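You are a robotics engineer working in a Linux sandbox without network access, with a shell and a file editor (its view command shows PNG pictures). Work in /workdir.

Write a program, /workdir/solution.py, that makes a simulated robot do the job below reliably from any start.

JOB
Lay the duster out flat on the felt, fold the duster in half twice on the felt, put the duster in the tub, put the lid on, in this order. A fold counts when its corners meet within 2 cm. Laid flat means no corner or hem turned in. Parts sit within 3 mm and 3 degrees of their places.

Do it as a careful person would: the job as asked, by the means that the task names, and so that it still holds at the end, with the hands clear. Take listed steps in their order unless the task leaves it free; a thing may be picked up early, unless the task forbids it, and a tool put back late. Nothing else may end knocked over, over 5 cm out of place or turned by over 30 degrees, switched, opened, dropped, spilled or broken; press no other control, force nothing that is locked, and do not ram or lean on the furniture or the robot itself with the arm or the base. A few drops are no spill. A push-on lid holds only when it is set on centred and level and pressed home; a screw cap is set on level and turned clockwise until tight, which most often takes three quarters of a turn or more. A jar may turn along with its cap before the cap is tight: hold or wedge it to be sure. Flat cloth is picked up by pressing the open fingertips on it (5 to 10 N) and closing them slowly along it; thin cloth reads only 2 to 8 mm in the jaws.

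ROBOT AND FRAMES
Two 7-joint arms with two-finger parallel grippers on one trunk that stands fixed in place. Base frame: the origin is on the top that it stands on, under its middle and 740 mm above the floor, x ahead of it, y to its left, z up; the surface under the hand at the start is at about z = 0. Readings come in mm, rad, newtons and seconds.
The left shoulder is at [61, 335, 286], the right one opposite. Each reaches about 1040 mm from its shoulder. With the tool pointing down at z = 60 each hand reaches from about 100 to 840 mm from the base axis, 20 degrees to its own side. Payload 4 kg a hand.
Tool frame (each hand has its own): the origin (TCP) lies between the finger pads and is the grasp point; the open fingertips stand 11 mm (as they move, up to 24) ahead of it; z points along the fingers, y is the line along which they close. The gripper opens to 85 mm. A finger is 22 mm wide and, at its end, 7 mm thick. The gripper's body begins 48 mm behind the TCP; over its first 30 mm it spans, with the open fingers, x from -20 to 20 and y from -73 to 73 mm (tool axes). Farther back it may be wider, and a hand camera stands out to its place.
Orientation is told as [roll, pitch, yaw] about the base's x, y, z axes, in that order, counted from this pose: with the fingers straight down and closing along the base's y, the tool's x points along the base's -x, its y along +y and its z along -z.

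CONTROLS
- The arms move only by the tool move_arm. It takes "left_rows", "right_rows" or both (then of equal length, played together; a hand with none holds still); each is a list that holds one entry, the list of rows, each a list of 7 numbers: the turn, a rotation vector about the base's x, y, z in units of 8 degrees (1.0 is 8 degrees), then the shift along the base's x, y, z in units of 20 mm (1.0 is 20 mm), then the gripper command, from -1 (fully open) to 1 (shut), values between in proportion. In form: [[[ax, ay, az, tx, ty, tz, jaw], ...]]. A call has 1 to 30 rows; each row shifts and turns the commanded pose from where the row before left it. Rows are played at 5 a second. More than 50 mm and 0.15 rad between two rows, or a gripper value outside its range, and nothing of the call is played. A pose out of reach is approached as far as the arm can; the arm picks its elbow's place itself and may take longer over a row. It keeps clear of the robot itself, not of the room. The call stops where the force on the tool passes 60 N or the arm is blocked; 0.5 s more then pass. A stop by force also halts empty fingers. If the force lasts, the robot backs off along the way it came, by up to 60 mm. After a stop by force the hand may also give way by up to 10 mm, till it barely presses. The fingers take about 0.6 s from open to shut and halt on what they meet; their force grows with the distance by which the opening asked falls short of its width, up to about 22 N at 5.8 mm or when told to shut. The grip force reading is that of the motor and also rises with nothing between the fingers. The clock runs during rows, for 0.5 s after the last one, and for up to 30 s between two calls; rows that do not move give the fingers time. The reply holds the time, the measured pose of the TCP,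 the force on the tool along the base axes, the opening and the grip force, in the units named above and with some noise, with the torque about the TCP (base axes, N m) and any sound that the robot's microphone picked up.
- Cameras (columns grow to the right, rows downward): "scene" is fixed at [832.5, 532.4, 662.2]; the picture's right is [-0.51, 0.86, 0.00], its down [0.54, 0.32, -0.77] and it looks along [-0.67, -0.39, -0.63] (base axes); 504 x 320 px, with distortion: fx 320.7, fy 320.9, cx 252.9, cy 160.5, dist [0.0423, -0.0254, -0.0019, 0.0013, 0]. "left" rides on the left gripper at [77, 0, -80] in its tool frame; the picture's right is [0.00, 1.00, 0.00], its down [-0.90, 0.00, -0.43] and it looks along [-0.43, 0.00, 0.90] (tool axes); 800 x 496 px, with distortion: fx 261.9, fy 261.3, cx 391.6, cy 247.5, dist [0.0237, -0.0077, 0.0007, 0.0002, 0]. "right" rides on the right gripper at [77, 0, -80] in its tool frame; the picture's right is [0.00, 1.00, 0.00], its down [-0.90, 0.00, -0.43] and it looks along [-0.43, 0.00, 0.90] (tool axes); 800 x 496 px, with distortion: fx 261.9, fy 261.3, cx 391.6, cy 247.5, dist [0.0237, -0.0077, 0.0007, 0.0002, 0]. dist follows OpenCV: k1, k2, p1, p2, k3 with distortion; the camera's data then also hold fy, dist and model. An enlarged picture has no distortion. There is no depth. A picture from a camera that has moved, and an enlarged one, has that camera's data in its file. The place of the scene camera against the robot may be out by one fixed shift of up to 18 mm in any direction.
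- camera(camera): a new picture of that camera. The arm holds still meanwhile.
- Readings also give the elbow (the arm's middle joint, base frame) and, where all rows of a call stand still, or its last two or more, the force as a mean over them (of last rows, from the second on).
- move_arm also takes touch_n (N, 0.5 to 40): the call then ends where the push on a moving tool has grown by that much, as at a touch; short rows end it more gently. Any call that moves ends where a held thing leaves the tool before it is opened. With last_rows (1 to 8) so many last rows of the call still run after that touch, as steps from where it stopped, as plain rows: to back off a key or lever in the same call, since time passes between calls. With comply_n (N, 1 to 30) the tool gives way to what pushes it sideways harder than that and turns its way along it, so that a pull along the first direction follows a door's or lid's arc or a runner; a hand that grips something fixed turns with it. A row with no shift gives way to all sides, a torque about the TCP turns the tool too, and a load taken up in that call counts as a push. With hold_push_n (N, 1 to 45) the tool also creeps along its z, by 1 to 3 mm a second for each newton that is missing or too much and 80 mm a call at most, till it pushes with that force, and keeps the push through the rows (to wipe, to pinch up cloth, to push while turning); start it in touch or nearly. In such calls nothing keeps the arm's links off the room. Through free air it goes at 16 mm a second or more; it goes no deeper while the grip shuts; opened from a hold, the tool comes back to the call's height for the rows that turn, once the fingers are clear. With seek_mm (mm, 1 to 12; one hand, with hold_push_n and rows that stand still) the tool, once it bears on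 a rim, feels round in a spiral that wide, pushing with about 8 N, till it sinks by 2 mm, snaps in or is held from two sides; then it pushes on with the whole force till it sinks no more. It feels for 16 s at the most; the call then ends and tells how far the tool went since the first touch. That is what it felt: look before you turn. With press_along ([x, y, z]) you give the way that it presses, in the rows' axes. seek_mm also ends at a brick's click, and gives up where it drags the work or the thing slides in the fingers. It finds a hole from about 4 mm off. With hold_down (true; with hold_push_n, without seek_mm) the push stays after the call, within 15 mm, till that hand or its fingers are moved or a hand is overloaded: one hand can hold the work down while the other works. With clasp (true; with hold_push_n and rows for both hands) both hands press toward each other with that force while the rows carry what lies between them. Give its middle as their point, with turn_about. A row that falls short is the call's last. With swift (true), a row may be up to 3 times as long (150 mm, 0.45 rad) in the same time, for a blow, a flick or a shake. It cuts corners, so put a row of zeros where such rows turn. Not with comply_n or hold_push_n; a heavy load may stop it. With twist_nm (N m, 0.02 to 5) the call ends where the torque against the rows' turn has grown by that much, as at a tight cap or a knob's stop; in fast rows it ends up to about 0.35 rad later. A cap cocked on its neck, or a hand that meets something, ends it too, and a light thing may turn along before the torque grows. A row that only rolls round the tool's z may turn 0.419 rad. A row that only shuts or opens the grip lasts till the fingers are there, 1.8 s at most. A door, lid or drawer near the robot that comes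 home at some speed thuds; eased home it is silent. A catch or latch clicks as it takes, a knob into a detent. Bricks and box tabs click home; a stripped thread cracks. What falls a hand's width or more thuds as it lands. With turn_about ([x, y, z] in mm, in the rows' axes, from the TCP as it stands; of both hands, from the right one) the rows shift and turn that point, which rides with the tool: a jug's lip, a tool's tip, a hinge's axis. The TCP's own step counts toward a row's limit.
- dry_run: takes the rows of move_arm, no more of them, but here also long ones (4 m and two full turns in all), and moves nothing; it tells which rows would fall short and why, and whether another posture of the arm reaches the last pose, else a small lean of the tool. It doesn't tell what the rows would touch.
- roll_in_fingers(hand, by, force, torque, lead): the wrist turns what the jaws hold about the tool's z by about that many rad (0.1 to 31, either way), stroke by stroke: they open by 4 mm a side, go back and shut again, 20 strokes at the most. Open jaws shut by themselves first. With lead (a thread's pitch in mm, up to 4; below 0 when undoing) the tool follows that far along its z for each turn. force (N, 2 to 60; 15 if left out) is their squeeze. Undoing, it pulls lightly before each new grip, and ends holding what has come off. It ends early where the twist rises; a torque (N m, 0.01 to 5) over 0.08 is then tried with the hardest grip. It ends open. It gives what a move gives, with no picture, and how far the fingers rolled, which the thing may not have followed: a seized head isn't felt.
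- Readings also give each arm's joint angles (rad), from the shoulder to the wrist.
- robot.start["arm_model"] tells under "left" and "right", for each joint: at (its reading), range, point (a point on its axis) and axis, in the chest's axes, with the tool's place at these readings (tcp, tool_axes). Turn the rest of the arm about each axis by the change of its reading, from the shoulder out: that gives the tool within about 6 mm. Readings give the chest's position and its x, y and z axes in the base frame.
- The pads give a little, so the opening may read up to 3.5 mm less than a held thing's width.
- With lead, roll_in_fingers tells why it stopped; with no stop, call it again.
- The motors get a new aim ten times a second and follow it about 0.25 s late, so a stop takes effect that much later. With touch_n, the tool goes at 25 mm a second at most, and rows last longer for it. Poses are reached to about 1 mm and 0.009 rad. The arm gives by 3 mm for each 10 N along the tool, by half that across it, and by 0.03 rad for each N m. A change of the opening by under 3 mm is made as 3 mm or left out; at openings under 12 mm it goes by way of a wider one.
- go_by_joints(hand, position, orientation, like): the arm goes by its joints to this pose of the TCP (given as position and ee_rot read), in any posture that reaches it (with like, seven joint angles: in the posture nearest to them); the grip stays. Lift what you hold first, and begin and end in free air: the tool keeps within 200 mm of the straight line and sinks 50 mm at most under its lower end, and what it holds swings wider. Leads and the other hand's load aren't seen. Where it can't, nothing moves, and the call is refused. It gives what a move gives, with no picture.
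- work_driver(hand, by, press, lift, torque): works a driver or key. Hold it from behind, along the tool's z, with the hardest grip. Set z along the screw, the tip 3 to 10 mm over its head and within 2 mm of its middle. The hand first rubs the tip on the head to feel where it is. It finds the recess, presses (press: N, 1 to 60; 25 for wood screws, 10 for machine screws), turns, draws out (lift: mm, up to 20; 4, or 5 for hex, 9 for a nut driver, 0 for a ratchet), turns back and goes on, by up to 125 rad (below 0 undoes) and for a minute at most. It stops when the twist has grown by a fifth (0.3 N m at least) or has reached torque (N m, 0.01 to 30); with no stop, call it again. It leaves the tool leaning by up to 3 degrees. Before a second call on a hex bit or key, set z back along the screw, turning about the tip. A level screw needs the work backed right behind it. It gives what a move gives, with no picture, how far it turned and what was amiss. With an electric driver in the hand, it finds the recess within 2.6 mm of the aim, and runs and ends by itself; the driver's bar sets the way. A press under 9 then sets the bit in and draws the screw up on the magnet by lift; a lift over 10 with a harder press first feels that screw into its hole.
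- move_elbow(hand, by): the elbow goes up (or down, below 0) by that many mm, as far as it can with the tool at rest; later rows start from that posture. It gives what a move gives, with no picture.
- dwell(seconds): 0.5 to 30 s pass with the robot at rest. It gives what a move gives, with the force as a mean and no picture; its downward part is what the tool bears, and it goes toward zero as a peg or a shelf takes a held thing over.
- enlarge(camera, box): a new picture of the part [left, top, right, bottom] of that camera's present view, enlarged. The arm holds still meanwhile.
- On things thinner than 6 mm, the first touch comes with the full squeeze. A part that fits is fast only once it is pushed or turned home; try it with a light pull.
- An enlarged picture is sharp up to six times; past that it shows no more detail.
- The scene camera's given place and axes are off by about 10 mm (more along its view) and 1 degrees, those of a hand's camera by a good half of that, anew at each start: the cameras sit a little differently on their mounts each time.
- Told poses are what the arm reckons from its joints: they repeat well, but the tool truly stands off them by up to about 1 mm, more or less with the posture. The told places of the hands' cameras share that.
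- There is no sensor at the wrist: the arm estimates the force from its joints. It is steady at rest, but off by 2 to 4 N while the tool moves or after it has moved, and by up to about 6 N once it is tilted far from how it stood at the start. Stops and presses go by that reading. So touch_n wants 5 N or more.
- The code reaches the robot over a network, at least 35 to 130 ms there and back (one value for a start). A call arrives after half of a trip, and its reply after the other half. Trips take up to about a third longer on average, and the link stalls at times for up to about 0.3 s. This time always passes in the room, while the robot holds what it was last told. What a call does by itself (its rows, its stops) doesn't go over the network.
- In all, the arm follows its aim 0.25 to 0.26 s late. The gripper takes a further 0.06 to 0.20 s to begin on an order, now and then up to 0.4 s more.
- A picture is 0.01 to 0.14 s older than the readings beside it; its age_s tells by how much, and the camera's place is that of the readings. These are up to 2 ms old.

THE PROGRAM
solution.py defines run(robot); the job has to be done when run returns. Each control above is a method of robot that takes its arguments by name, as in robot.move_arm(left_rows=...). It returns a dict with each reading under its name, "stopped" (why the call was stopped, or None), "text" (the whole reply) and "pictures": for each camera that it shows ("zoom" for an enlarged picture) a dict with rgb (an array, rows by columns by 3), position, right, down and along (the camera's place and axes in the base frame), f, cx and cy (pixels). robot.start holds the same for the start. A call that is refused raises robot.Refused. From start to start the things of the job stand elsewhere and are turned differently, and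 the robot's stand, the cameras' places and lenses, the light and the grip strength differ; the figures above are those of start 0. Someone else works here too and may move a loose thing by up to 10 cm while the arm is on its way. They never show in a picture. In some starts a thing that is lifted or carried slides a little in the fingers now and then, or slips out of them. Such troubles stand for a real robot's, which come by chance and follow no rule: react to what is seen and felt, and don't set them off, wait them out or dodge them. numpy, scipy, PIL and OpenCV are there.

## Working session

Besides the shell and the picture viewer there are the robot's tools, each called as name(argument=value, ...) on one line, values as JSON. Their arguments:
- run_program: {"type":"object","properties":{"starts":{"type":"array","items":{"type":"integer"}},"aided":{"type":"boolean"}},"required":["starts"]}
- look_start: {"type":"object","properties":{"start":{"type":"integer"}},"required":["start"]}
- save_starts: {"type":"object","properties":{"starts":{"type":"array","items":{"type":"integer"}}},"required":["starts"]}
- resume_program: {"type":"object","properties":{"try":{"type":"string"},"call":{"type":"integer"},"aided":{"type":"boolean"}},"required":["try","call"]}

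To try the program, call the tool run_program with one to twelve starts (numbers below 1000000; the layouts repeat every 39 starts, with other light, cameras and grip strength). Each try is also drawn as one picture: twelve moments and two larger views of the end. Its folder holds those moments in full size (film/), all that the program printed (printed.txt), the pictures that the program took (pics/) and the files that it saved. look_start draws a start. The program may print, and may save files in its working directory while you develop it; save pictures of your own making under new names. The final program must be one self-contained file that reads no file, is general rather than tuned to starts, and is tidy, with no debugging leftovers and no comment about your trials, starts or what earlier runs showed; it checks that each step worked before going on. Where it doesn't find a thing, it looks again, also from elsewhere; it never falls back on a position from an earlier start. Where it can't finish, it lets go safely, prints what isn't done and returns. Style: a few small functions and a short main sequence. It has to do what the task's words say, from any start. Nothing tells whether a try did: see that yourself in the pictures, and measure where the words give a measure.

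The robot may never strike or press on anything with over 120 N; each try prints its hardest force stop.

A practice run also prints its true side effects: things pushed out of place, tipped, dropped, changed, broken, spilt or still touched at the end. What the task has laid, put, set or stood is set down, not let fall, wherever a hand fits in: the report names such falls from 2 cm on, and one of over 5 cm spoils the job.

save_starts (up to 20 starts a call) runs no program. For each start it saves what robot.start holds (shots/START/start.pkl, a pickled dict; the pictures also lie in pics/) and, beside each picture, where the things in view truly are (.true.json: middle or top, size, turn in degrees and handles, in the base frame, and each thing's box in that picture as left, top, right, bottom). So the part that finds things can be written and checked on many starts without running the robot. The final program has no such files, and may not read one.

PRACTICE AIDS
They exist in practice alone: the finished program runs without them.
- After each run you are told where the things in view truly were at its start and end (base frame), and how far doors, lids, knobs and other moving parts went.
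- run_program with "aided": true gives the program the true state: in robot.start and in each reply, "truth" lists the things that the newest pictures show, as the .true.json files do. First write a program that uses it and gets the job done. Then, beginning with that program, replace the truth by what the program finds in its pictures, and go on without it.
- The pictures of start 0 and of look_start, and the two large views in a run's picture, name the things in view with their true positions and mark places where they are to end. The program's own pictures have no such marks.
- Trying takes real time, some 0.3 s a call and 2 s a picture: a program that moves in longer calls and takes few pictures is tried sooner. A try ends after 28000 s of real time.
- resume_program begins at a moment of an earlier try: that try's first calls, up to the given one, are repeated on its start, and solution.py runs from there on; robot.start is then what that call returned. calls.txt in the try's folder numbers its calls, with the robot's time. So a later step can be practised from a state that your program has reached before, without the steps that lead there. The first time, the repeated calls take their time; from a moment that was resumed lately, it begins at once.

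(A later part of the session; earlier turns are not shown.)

```bash
cd /workdir; ls src; wc src/*; cat src/a_head.py src/b_vision.py src/c_motion.py
```

```text
a_head.py
b_vision.py
c_motion.py
d_bench.py
e_cloth.py
f_fold.py
f_tub.py
z_dev.py
   66   366  2407 src/a_head.py
  213  1485 11062 src/b_vision.py
  209  1440 10850 src/c_motion.py
  229  1372 11785 src/d_bench.py
  442  2884 22197 src/e_cloth.py
  237  1890 13527 src/f_fold.py
  270  1862 14119 src/f_tub.py
  191   756 10806 src/z_dev.py
 1857 12055 96753 total
"""Spread the duster on the felt, fold it twice, put it in the tub and put the lid on.

Places and directions on the table are complex numbers (x + iy, mm, base frame); angles are in rad.
"""
import re
from collections import namedtuple
from contextlib import suppress
from itertools import permutations, product

import cv2
import numpy as np
from scipy.ndimage import gaussian_filter1d, maximum_filter1d
from scipy.optimize import least_squares
from scipy.spatial.transform import Rotation

Square = namedtuple('Square', 'at axis side')
Kind = namedtuple('Kind', 'name side top edge_colour')  # edge_colour: RGB mix that rises on leaving it
Pose = namedtuple('Pose', 'at z yaw lean')  # of the shut fingertips; lean points the way they slant
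Grip = namedtuple('Grip', 'at inward')  # middle between the open fingers; the line they close along
Corner = namedtuple('Corner', 'at inward angle blunt index')
Lay = namedtuple('Lay', 'length run behind spots')  # what hangs; how far it is drawn; hands to its middle; (cost, middle, way)s
Move = namedtuple('Move', 'grips width ahead lay')  # width of the open jaws; ahead points from the cloth to its held side

FELT = Kind('felt', 420, 0, (1, 0, -1))
TUB = Kind('tub', 190, 50, (0, 0, -1))
FULL_TUB = TUB._replace(name='tub with the duster')
LID = Kind('lid', 192, 10, (2, -2, 0))
SEATED_LID = LID._replace(top=53)
DUSTER_SIDE = 297
FELT_TO_WALL = 540
PATIENCE = 2400  # seconds for the work on the duster
QUARTERS = 1j ** np.arange(4)

HANDS = ('left', 'right')
OTHER = {'left': 'right', 'right': 'left'}
SHOULDER = {'left': 61 + 335j, 'right': 61 - 335j}
SHOULDER_Z, UPPER_ARM, FOREARM, WRIST_TO_TIP, TCP_TO_TIP, OPEN = 286, 421, 314, 333, 24, 85
MAST = -12 + 0j


class Hitch(Exception):
    """A step went wrong in a way that another try may mend."""


def unit(v):
    return v / (abs(v) + 1e-12)


def along(v, direction):
    return (v * np.conj(direction)).real


def xyz(at, z):
    return np.stack(np.broadcast_arrays(np.real(at), np.imag(at), z), -1).astype(float)


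def grid(centre, half, step, axis=1):
    line = np.arange(-half, half + step / 2, step)
    return centre + axis * (line[None, :] + 1j * line[:, None])


def outside(square, points):
    """How far the points lie outside the square; below zero inside it."""
    local = (points - square.at) / square.axis
    return np.maximum(abs(local.real), abs(local.imag)) - square.side / 2


# ---------------------------------------------------------------- pictures

class View:
    """A picture with its camera's geometry; `mount` corrects the camera's told place and axes."""

    def __init__(self, picture, mount=np.zeros(6)):
        self.picture, self.mount = picture, mount
        self.rgb = np.asarray(picture['rgb'], np.float32)
        self.red, self.blue, self.light = tones(self.rgb)
        self.wood = (abs(self.red) < 0.08) & (abs(self.blue) < 0.1) & (self.light > -0.35)
        self.warm = ((self.red > -0.13) | (self.rgb[..., 0] > 240)) & (self.red < 0.15) & (self.light > -1.6)

    def frame(self, mount):
        told = np.array([self.picture[k] for k in ('right', 'down', 'along')], float)
        axes = Rotation.from_rotvec(mount[3:] / 1000).as_matrix() @ told
        return np.array(self.picture['position']) + mount[:3] @ told, axes

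    def eye(self):
        """The place on the table under the camera, and the camera's height."""
        x, y, z = self.frame(self.mount)[0]
        return complex(x, y), z

    def rays(self, points, z):
        place, axes = self.frame(self.mount)
        return (xyz(points, z) - place) @ axes.T

    def landing(self, rays, z, mount):
        place, axes = self.frame(mount)
        ways = rays @ axes
        hits = place + ways * ((z - place[2]) / ways[:, 2])[:, None]
        return hits[:, 0] + 1j * hits[:, 1]

    def read(self, image, points, z):
        """The image's values at these points of the level plane z; zero where they are not in view."""
        lens, rays = self.picture, self.rays(points, z)
        x, y = (rays[..., i] / np.maximum(rays[..., 2], 1) for i in (0, 1))
        k1, k2, p1, p2 = lens.get('dist', np.zeros(5))[:4]
        r2 = x * x + y * y
        radial = 1 + k1 * r2 + k2 * r2 * r2
        u = lens['cx'] + lens['f'] * (x * radial + 2 * p1 * x * y + p2 * (r2 + 2 * x * x))
        v = lens['cy'] + lens.get('fy', lens['f']) * (y * radial + 2 * p2 * x * y + p1 * (r2 + 2 * y * y))
        u[r2 > 3.5] = -9
        return cv2.remap(np.float32(image), np.float32(u), np.float32(v), cv2.INTER_LINEAR)

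    def shows(self, kind):
        """Which pixels have that thing's colour."""
        if kind.name == 'lid':
            return self.red < -0.35
        grey = (abs(self.red + 0.19) < 0.08) & (abs(self.blue - 0.36) < 0.14)
        if kind is FELT:
            return grey & (abs(self.light + 0.5) < 0.4)
        return grey & (self.light > 0) | (kind is FULL_TUB) & self.warm & (self.blue < -0.16)


def tones(rgb):
    """Log redness, blueness and lightness of each pixel, counted from those of the wooden top."""
    log = np.log(cv2.GaussianBlur(rgb, (0, 0), 0.7) + 4)
    tone = np.dstack([log[..., 0] - log[..., 1], log[..., 2] - log[..., 1], log[..., 1]])
    sample, wood = tone[::4, ::4].reshape(-1, 3), np.array([0.19, -0.37, 5.1])
    for spread in (0.15, 0.1, 0.07):
        like = sample[(abs(sample - wood) < [spread, spread, 0.4]).all(1)]
        if len(like) > 100:
            wood = np.median(like, 0)
    return np.moveaxis(tone - wood.astype(np.float32), -1, 0)


def search(views, kind, around, radius):
    """The square of that kind that fits the views best, to some mm, or None."""
    step = 6
    points = grid(around, radius + kind.side * 0.7, step)
    votes = sum(view.read(view.shows(kind) - (1.0 * view.wood if kind is FELT else 0.5 * ~view.shows(kind)), points, kind.top)
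                for view in views)
    size, box = len(points), round(kind.side / step) | 1
    middle, found = (size - 1) / 2, []
    for degrees in range(0, 90, 2):
        turned = cv2.warpAffine(votes, cv2.getRotationMatrix2D((middle, middle), degrees, 1), (size, size))
        inner, outer = (cv2.boxFilter(turned, -1, (n, n), normalize=False, borderType=cv2.BORDER_CONSTANT)
                        for n in (box, box + 8))
        _, score, _, (col, row) = cv2.minMaxLoc(2 * inner - outer)
        axis = np.exp(1j * np.radians(degrees))
        found.append((score, Square(around + axis * step * complex(col - middle, row - middle), axis, kind.side)))
    score, square = max(found, key=lambda entry: entry[0])
    return square if score > 0.3 * box * box else None


def edge_rays(view, kind, square, span):
    """Camera rays to the colour edges near the square's sides, and the side that each belongs to."""
    offsets = np.arange(-span - 2, span + 2.1, 0.5)
    sides = np.repeat(QUARTERS, 40)
    feet = square.side * (0.5 + 1j * np.tile(np.linspace(-0.46, 0.46, 40), 4))
    points = square.at + square.axis * sides[:, None] * (feet[:, None] + offsets)
    profile = view.read(view.rgb @ np.float32(kind.edge_colour), points, kind.top)
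    in_view = view.read(view.light > -1.2, points, kind.top)[:, :len(offsets) // 2 + 4].min(1) > 0.9
    slope = gaussian_filter1d(profile, 1.5, axis=1, order=1)
    rows, peak = np.arange(len(feet)), slope[:, 3:-3].argmax(1) + 3
    before, top, after = (slope[rows, peak + k] for k in (-1, 0, 1))
    shift = 0.5 * np.clip((before - after) / np.minimum(2 * (before - 2 * top + after), -1e-6), -1, 1)
    good = in_view & (top > 3)
    return view.rays(points[rows, peak] + square.axis * sides * shift, kind.top)[good], sides[good]


def refine(views, kind, square, calibrate=False):
    """Fits the square to its edges: with its apparent size, or else with the camera's mount. None if unseen."""
    for span in (16, 7, 3):
        edges = [edge_rays(view, kind, square, span) for view in views]

        def misses(x):
            mount = x[3:] if calibrate else views[0].mount
            side = kind.side if calibrate else x[3]
            gaps = [along(view.landing(rays, kind.top, mount) - complex(*x[:2]), sides * np.exp(1j * x[2])) - side / 2
                    for view, (rays, sides) in zip(views, edges)]
            softened = np.arcsinh(np.concatenate(gaps) * 9 / span) * span / 9
            return np.r_[softened, x[3:] / 8 if calibrate else (side - kind.side) / 20]

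        start = [square.at.real, square.at.imag, np.angle(square.axis), *(views[0].mount if calibrate else [square.side])]
        fit = least_squares(misses, start, x_scale='jac')
        square = Square(complex(*fit.x[:2]), np.exp(1j * fit.x[2]), kind.side if calibrate else fit.x[3])
        for view in views if calibrate else ():
            view.mount = fit.x[3:]
    return square if (abs(fit.fun) < 0.6).sum() > 50 * len(views) else None


def locate(view, kind, around, radius):
    """The square of that kind near that place, as exactly as the view shows it, or None."""
    rough = search([view], kind, around, radius)
    return rough and (refine([view], kind, rough) or rough)


def strayed(view, kind, square):
    """Whether the view shows much of that thing beside the place where it should be."""
    points = grid(square.at, kind.side / 2 + 100, 5, square.axis)
    seen = view.read(view.shows(kind), points, 0) * view.read(view.shows(kind), points, kind.top)
    return seen[outside(square, points) > 12].sum() * 5 ** 2 > 1000


def duster_ring(views, around, radius, step, felt, tub):
    """The duster's outline on the table as points 2 mm apart, anticlockwise, or None."""
    points = grid(around, radius, step)
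    limit = np.where(outside(felt, points) < -3 * step, 0.03, -0.16)
    mask = np.zeros(points.shape, bool)
    for view in views:
        mask |= (view.read(view.blue, points, 2) < limit) & (view.read(view.warm, points, 2) > 0.5)
    if tub:
        mask &= outside(tub, points) > 0
    return ring_of(mask, points, step)


def ring_of(mask, points, step):
    """The outline of the largest patch in a mask over these points."""
    mask = cv2.morphologyEx(np.uint8(mask), cv2.MORPH_OPEN, np.ones((2, 2) if step > 3 else (3, 3)))
    mask = cv2.morphologyEx(mask, cv2.MORPH_CLOSE, cv2.getStructuringElement(cv2.MORPH_ELLIPSE, (round(8 / step) | 1,) * 2))
    contours = cv2.findContours(mask, cv2.RETR_EXTERNAL, cv2.CHAIN_APPROX_NONE)[0]
    contour = max(contours, key=cv2.contourArea, default=None)
    if contour is None or cv2.contourArea(contour) * step ** 2 < 3000:
        return None
    ring = gaussian_filter1d(points[contour[:, 0, 1], contour[:, 0, 0]], 1, mode='wrap')
    ring = ring if area(ring) > 0 else ring[::-1]
    way = np.cumsum(abs(ring - np.roll(ring, 1)))
    return np.interp(np.arange(0, way[-1], 2), way, ring, period=way[-1])


def area(ring):
    return (np.conj(ring) * np.roll(ring, -1)).imag.sum() / 2


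def corners_of(ring):
    """The outline's jutting corners in their order; blunt is how much of the tip is missing."""
    turn = np.angle((np.roll(ring, -12) - ring) / (ring - np.roll(ring, 12)))
    corners = []
    for index in np.flatnonzero((turn > 0.5) & (turn == maximum_filter1d(turn, 19, mode='wrap'))):
        near = np.roll(ring, -index)
        before, after = near[-13:-5].mean(), near[6:14].mean()
        back, forth = unit(near[-23:-15].mean() - before), unit(near[16:24].mean() - after)
        angle = np.angle(back / forth) % (2 * np.pi)
        if 0.2 < angle < 2.7:
            inward = unit(back + forth)
            tip = min(near[np.arange(-8, 9)], key=lambda point: along(point, inward))
            corners.append(Corner(tip, inward, angle, along(tip - crossing(before, back, after, forth), inward), index))
    return corners


def sides_of(ring, corners):
    """(corner, next corner, how far the outline between them strays from straight) all round."""
    for a, b in zip(corners, corners[1:] + corners[:1]):
        if a is not b:
            points = np.roll(ring, -a.index)[:(b.index - a.index) % len(ring)]
            yield a, b, abs(along(points - a.at, 1j * unit(b.at - a.at))).max()


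def quad_of(ring):
    """Where the lines along the four sides of a roughly oblong outline meet, anticlockwise, a longest side first."""
    box = cv2.boxPoints(cv2.minAreaRect(np.float32(np.c_[ring.real, ring.imag]))) @ [1, 1j]
    ends = sorted(np.argmin(abs(ring - corner)) for corner in box)
    lines = []
    for first, last in zip(ends, ends[1:] + [ends[0] + len(ring)]):
        stretch = np.take(ring, np.linspace(first, last + 1, 40).astype(int), mode='wrap')
        lines.append((stretch[5:20].mean(), stretch[20:35].mean() - stretch[5:20].mean()))
    quad = np.array([crossing(*lines[k - 1], *lines[k]) for k in range(4)])
    return np.roll(quad, -np.argmax(abs(np.roll(quad, -1) - quad)))


def crossing(point, way, other_point, other_way):
    return point + way * along(other_point - point, 1j * other_way) / (along(way, 1j * other_way) or 1e-9)


def still_there(view, ring, slack):
    """Whether the duster's outline, where the view looks down on it steeply, is still where the ring has it."""
    outward, (foot, height) = -1j * unit(np.roll(ring, -3) - np.roll(ring, 3)), view.eye()
    points = ring + outward * np.array([[-slack], [slack]])
    inner, outer = view.read(view.blue, points, 2) < [[0.03], [-0.16]]
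    clear = (view.read(view.light > -1, points, 2).min(0) > 0.9) & (abs(ring - foot) < 1.1 * height)
    return ((~inner | outer) & clear).sum() <= 0.3 * clear.sum() + 5

# ---------------------------------------------------------------- arms

# Balls (x, y, height over the fingertips, radius) that cover a hand with its camera.
HAND_BALLS = np.array([(0, y * side, z, r) for y, z, r in ((20, 12, 10), (32, 50, 18), (44, 85, 20)) for side in (1, -1)]
                      + [(0, 0, z, 42) for z in (115, 165, 220, 275, 333)]
                      + [(-77, 0, 112, 24), (36, 0, 130, 22), (-60, 20, 195, 30), (-60, -20, 195, 30)], float)
MAST_BALLS = np.array([(-10, 0, 30, 46), (35, 0, 90, 26), (-20, 0, 90, 30), (-70, 0, 90, 26), (-110, 0, 90, 26)]
                      + [(-15 - 0.27 * z, 0, 100 + z, 20) for z in range(30, 700, 45)], float)
BASE_BALLS = np.array([(60, y, z, 48) for y in (330, -330) for z in range(30, 320, 55)], float)
JOINT_7_SENSE = {'left': -1, 'right': 1}
ANY_LEAN = [0j] + [size * np.exp(1j * way) for size in np.arange(0.15, 0.95, 0.15) for way in np.arange(12) * np.pi / 6]
SIDE_LEAN = 0.12 * np.array([0, 1, -1, 2, -2, 3, -3, 4, -4, 5, -5])
OUT = 14  # the cost from which a pose or a plan is not tried


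def tilt(lean):
    return Rotation.from_rotvec([lean.imag, -lean.real, 0])


def attitude(pose):
    return tilt(complex(pose.lean)) * Rotation.from_rotvec([0, 0, pose.yaw])


def backed_off(pose, distance):
    x, y, z = attitude(pose).apply([0, 0, distance])
    return pose._replace(at=pose.at + complex(x, y), z=pose.z + z)


def raised(poses, by):
    return {hand: pose._replace(z=pose.z + by) for hand, pose in poses.items()}


def between(a, b, share):
    return Pose(*(p + (q - p) * share for p, q in zip(a, b)))


def distance(a, b):
    return np.hypot(abs(b.at - a.at), b.z - a.z)


def bearing(hand, at):
    return np.angle(at - SHOULDER[hand])


def wound(hand, at, yaw):
    """The same yaw, wound so that it lies in the last joint's range."""
    return bearing(hand, at) - (bearing(hand, at) - yaw) % (2 * np.pi)


def arm_balls(hand, pose):
    """Balls that cover the hand and the arm with its elbow up, and how far the posture nears the arm's limits."""
    turn = attitude(pose).as_matrix()
    tip, shoulder = xyz(pose.at, pose.z), xyz(SHOULDER[hand], SHOULDER_Z)
    wrist = tip + turn[:, 2] * WRIST_TO_TIP
    out, span = complex(*(wrist - shoulder)[:2]), np.linalg.norm(wrist - shoulder)
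    rise = np.arctan2(wrist[2] - SHOULDER_Z, abs(out)) + np.arccos(
        np.clip((span ** 2 + UPPER_ARM ** 2 - FOREARM ** 2) / (2 * span * UPPER_ARM), -1, 1))
    elbow = shoulder + UPPER_ARM * xyz(unit(out) * np.cos(rise), np.sin(rise))
    bend = np.arccos((elbow - wrist) @ turn[:, 2] / np.linalg.norm(elbow - wrist))
    excess = [(span - 700) / 10, (320 - span) / 15, (bend - 1.85) / 0.06, (-UPPER_ARM * np.cos(rise) - 40) / 25,
              (abs(pose.yaw - np.angle(out) + np.pi) - 2.2) / 0.2, (abs(np.angle(out)) - 2.4) / 0.2]
    links = np.vstack([np.linspace(wrist, elbow, 6)[1:], np.linspace(elbow, shoulder, 7)[1:-1]])
    hand_part = np.c_[tip + HAND_BALLS[:, :3] @ turn.T, HAND_BALLS[:, 3]]
    return np.vstack([hand_part, np.c_[links, np.full(len(links), 46)]]), excess


def gap(a, b):
    return (np.linalg.norm(a[:, None, :3] - b[None, :, :3], axis=2) - a[:, None, 3] - b[None, :, 3]).min()


def crowding(poses):
    """The cost of the two arms being near each other or crossed."""
    if len(poses) < 2:
        return 0
    balls = [arm_balls(hand, pose)[0] for hand, pose in poses.items()]
    for arm in balls:
        arm[len(HAND_BALLS):, 3] += 20
    ways = {hand: pose.at - SHOULDER[hand] for hand, pose in poses.items()}
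    crossed = all(along(SHOULDER[OTHER[hand]] - SHOULDER[hand], 1j * way) * along(poses[OTHER[hand]].at - SHOULDER[hand], 1j * way) < 0
                  for hand, way in ways.items())
    return max(0, (25 - gap(*balls)) / 7) ** 2 + 8 * crossed


class Arms:
    """Moves the hands along paths: lists of {hand: Pose}."""

    def __init__(self, robot):
        self.robot, self.state = robot, robot.start
        self.jaws = {hand: OPEN for hand in HANDS}

    def pose(self, hand):
        turn = Rotation.from_euler('xyz', self.state[hand + '_ee_rot'])
        down = turn.apply([0, 0, -1])
        x, y, z = self.state[hand + '_position'] + TCP_TO_TIP * down
        lean = complex(*down[:2]) / np.sinc(np.arccos(np.clip(-down[2], -1, 1)) / np.pi)
        yaw = (tilt(lean).inv() * turn).as_rotvec()[2]
        near = bearing(hand, complex(x, y)) - np.pi + JOINT_7_SENSE[hand] * self.state[hand + '_joint angles'][6]
        return Pose(complex(x, y), z, near + np.angle(np.exp(1j * (yaw - near))), lean)

    def poses(self, hands=HANDS):
        return {hand: self.pose(hand) for hand in hands}

    def holds(self, hand):
        return self.jaws[hand] == 0 and self.state[hand + '_opening'] > 0.5

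    def rows(self, path, step, turn):
        now, rows = self.poses({hand for stop in path for hand in stop}), {}
        for stop in path:
            goals = {**now, **stop}
            count = max(max(distance(a, b) / step, (abs(b.yaw - a.yaw) + abs(b.lean - a.lean)) / turn)
                        for a, b in zip(now.values(), goals.values()))
            for hand in now:
                poses = [between(now[hand], goals[hand], share) for share in np.linspace(0, 1, int(count) + 2)]
                places = np.array([xyz(*backed_off(pose, TCP_TO_TIP)[:2]) for pose in poses])
                turns = [(attitude(b) * attitude(a).inv()).as_rotvec(degrees=True) for a, b in zip(poses, poses[1:])]
                rows.setdefault(hand, []).extend(
                    np.r_[t / 8, shift / 20, 1 - 2 * self.jaws[hand] / OPEN].tolist() for t, shift in zip(turns, np.diff(places, axis=0)))
            now = goals
        return rows

    def can_follow(self, path, later=False):
        """Whether no row of the path would fall short; of a path for later, the way to its start is not judged."""
        for coarse in (1, 2, 4, 8):
            rows, approach = (self.rows(stops, 120 * coarse, 0.5 * coarse) for stops in (path, path[:1]))
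            if max(map(len, rows.values())) <= 30:
                break
        try:
            reply = self.robot.dry_run(**{hand + '_rows': [some] for hand, some in rows.items()})
        except self.robot.Refused:
            return False
        short = [int(row) for key in reply if 'fall short' in key for row in re.findall(r'\d+', reply[key].split('(')[0])]
        return max(short, default=0) < (max(map(len, approach.values())) if later else 1)

    def play(self, rows, **options):
        """Plays the rows; tells why they were stopped, if they were."""
        for first in range(0, max(map(len, rows.values())), 30):
            try:
                self.state = self.robot.move_arm(**{hand + '_rows': [some[first:first + 30]] for hand, some in rows.items()}, **options)
            except self.robot.Refused as refusal:
                return f'refused: {refusal}'
            if self.state['stopped']:
                return self.state['stopped']

    def follow(self, path, step=40):
        """Follows the path to its end; cloth that only settles in the fingers does not end it."""
        holders = [hand for hand in HANDS if self.holds(hand)]
        stopped = self.play(self.rows(path, step, 0.14))
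        if not all(map(self.holds, holders)):
            raise Hitch('the duster slipped out of the fingers')
        if stopped and holders and 'left the tool' in stopped:
            hand = holders[0]
            now, stops = self.pose(hand), [stop[hand] for stop in path if hand in stop]
            detours = [distance(a, now) + distance(now, b) - distance(a, b) for a, b in zip(stops, stops[1:])] + [10]
            return self.follow(path[(np.argmin(detours) + 1) % len(detours):], step)
        for hand, goal in path[-1].items():
            pose = self.pose(hand)
            if stopped or abs(pose.at - goal.at) > 8 or abs(pose.z - goal.z) > 15 or abs(pose.yaw - goal.yaw) > 0.1:
                raise Hitch(f'the {hand} hand did not get there: {stopped}')

    def feel(self, path, step, force):
        """Follows the path until a hand feels this force; tells whether it did."""
        return bool(self.play(self.rows(path, step, 0.14), touch_n=force))

    def rise(self, hands, by):
        self.play(self.rows([raised(self.poses(hands), by)], 25, 0.14))

    def set_jaws(self, hands, opening):
        self.jaws.update({hand: opening for hand in hands})
        self.play({hand: [[0] * 6 + [1 - 2 * opening / OPEN]] * 2 for hand in hands})

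    def rub(self, shifts, opening, force, settle):
        """Slowly sets the jaws while each hand shifts as given; with a force, the fingertips press down meanwhile."""
        change = max(abs(self.jaws[hand] - opening) for hand in shifts)
        rows, count = {}, int(change // 4.5) + 1 if change else 8
        for hand, shift in shifts.items():
            widths = np.r_[[self.jaws[hand]] * settle, np.linspace(self.jaws[hand], opening, count + 1)[1:], [opening] * 2]
            steps = np.r_[[0] * settle, [shift / count] * count, 0, 0] + 0.12 * (-1) ** np.arange(len(widths))
            rows[hand] = [[0, 0, 0, s.real / 20, s.imag / 20, 0, 1 - 2 * w / OPEN] for s, w in zip(steps + 0j, widths)]
            self.jaws[hand] = opening
        self.play(rows, **{'hold_push_n': force} if force else {})

    def right_elbows(self, hands):
        for hand in hands:
            wrist = backed_off(self.pose(hand), WRIST_TO_TIP).at
            elbow = complex(*self.state[hand + '_elbow'][:2])
            if abs(along(elbow - SHOULDER[hand], 1j * unit(wrist - SHOULDER[hand]))) > 90:
                try:
                    self.state = self.robot.move_elbow(hand=hand, by=150)
                except self.robot.Refused:
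                    pass


def air_way(hand, start, goal, height, swing):
    """Up to the height, across and down. Across is straight, or a swing round the shoulder at this share of the reach."""
    a, b = (pose._replace(z=max(pose.z, height)) for pose in (start, goal))
    way = [between(a, b, share) for share in np.linspace(0, 1, 4)]
    if swing:
        arc = np.exp(np.linspace(np.log(a.at - SHOULDER[hand]), np.log(b.at - SHOULDER[hand]), 4)) * [1, swing, swing, 1]
        way = [pose._replace(at=SHOULDER[hand] + at) for pose, at in zip(way, arc)]
    return way + [goal]


def air_paths(now, goals):
    """Paths through the air, the plainest first: the hands together, then one after the other."""
    for orders in ([None], list(permutations(goals)) * (len(goals) > 1)):
        for swings, height, order in product(product((0, 1, 0.65), repeat=len(goals)), (130, 300), orders):
            legs = {hand: air_way(hand, now[hand], goals[hand], height, swing) for hand, swing in zip(goals, swings)}
            yield [{hand: pose} for hand in order for pose in legs[hand]] if order else [dict(zip(legs, stop)) for stop in zip(*legs.values())]
```

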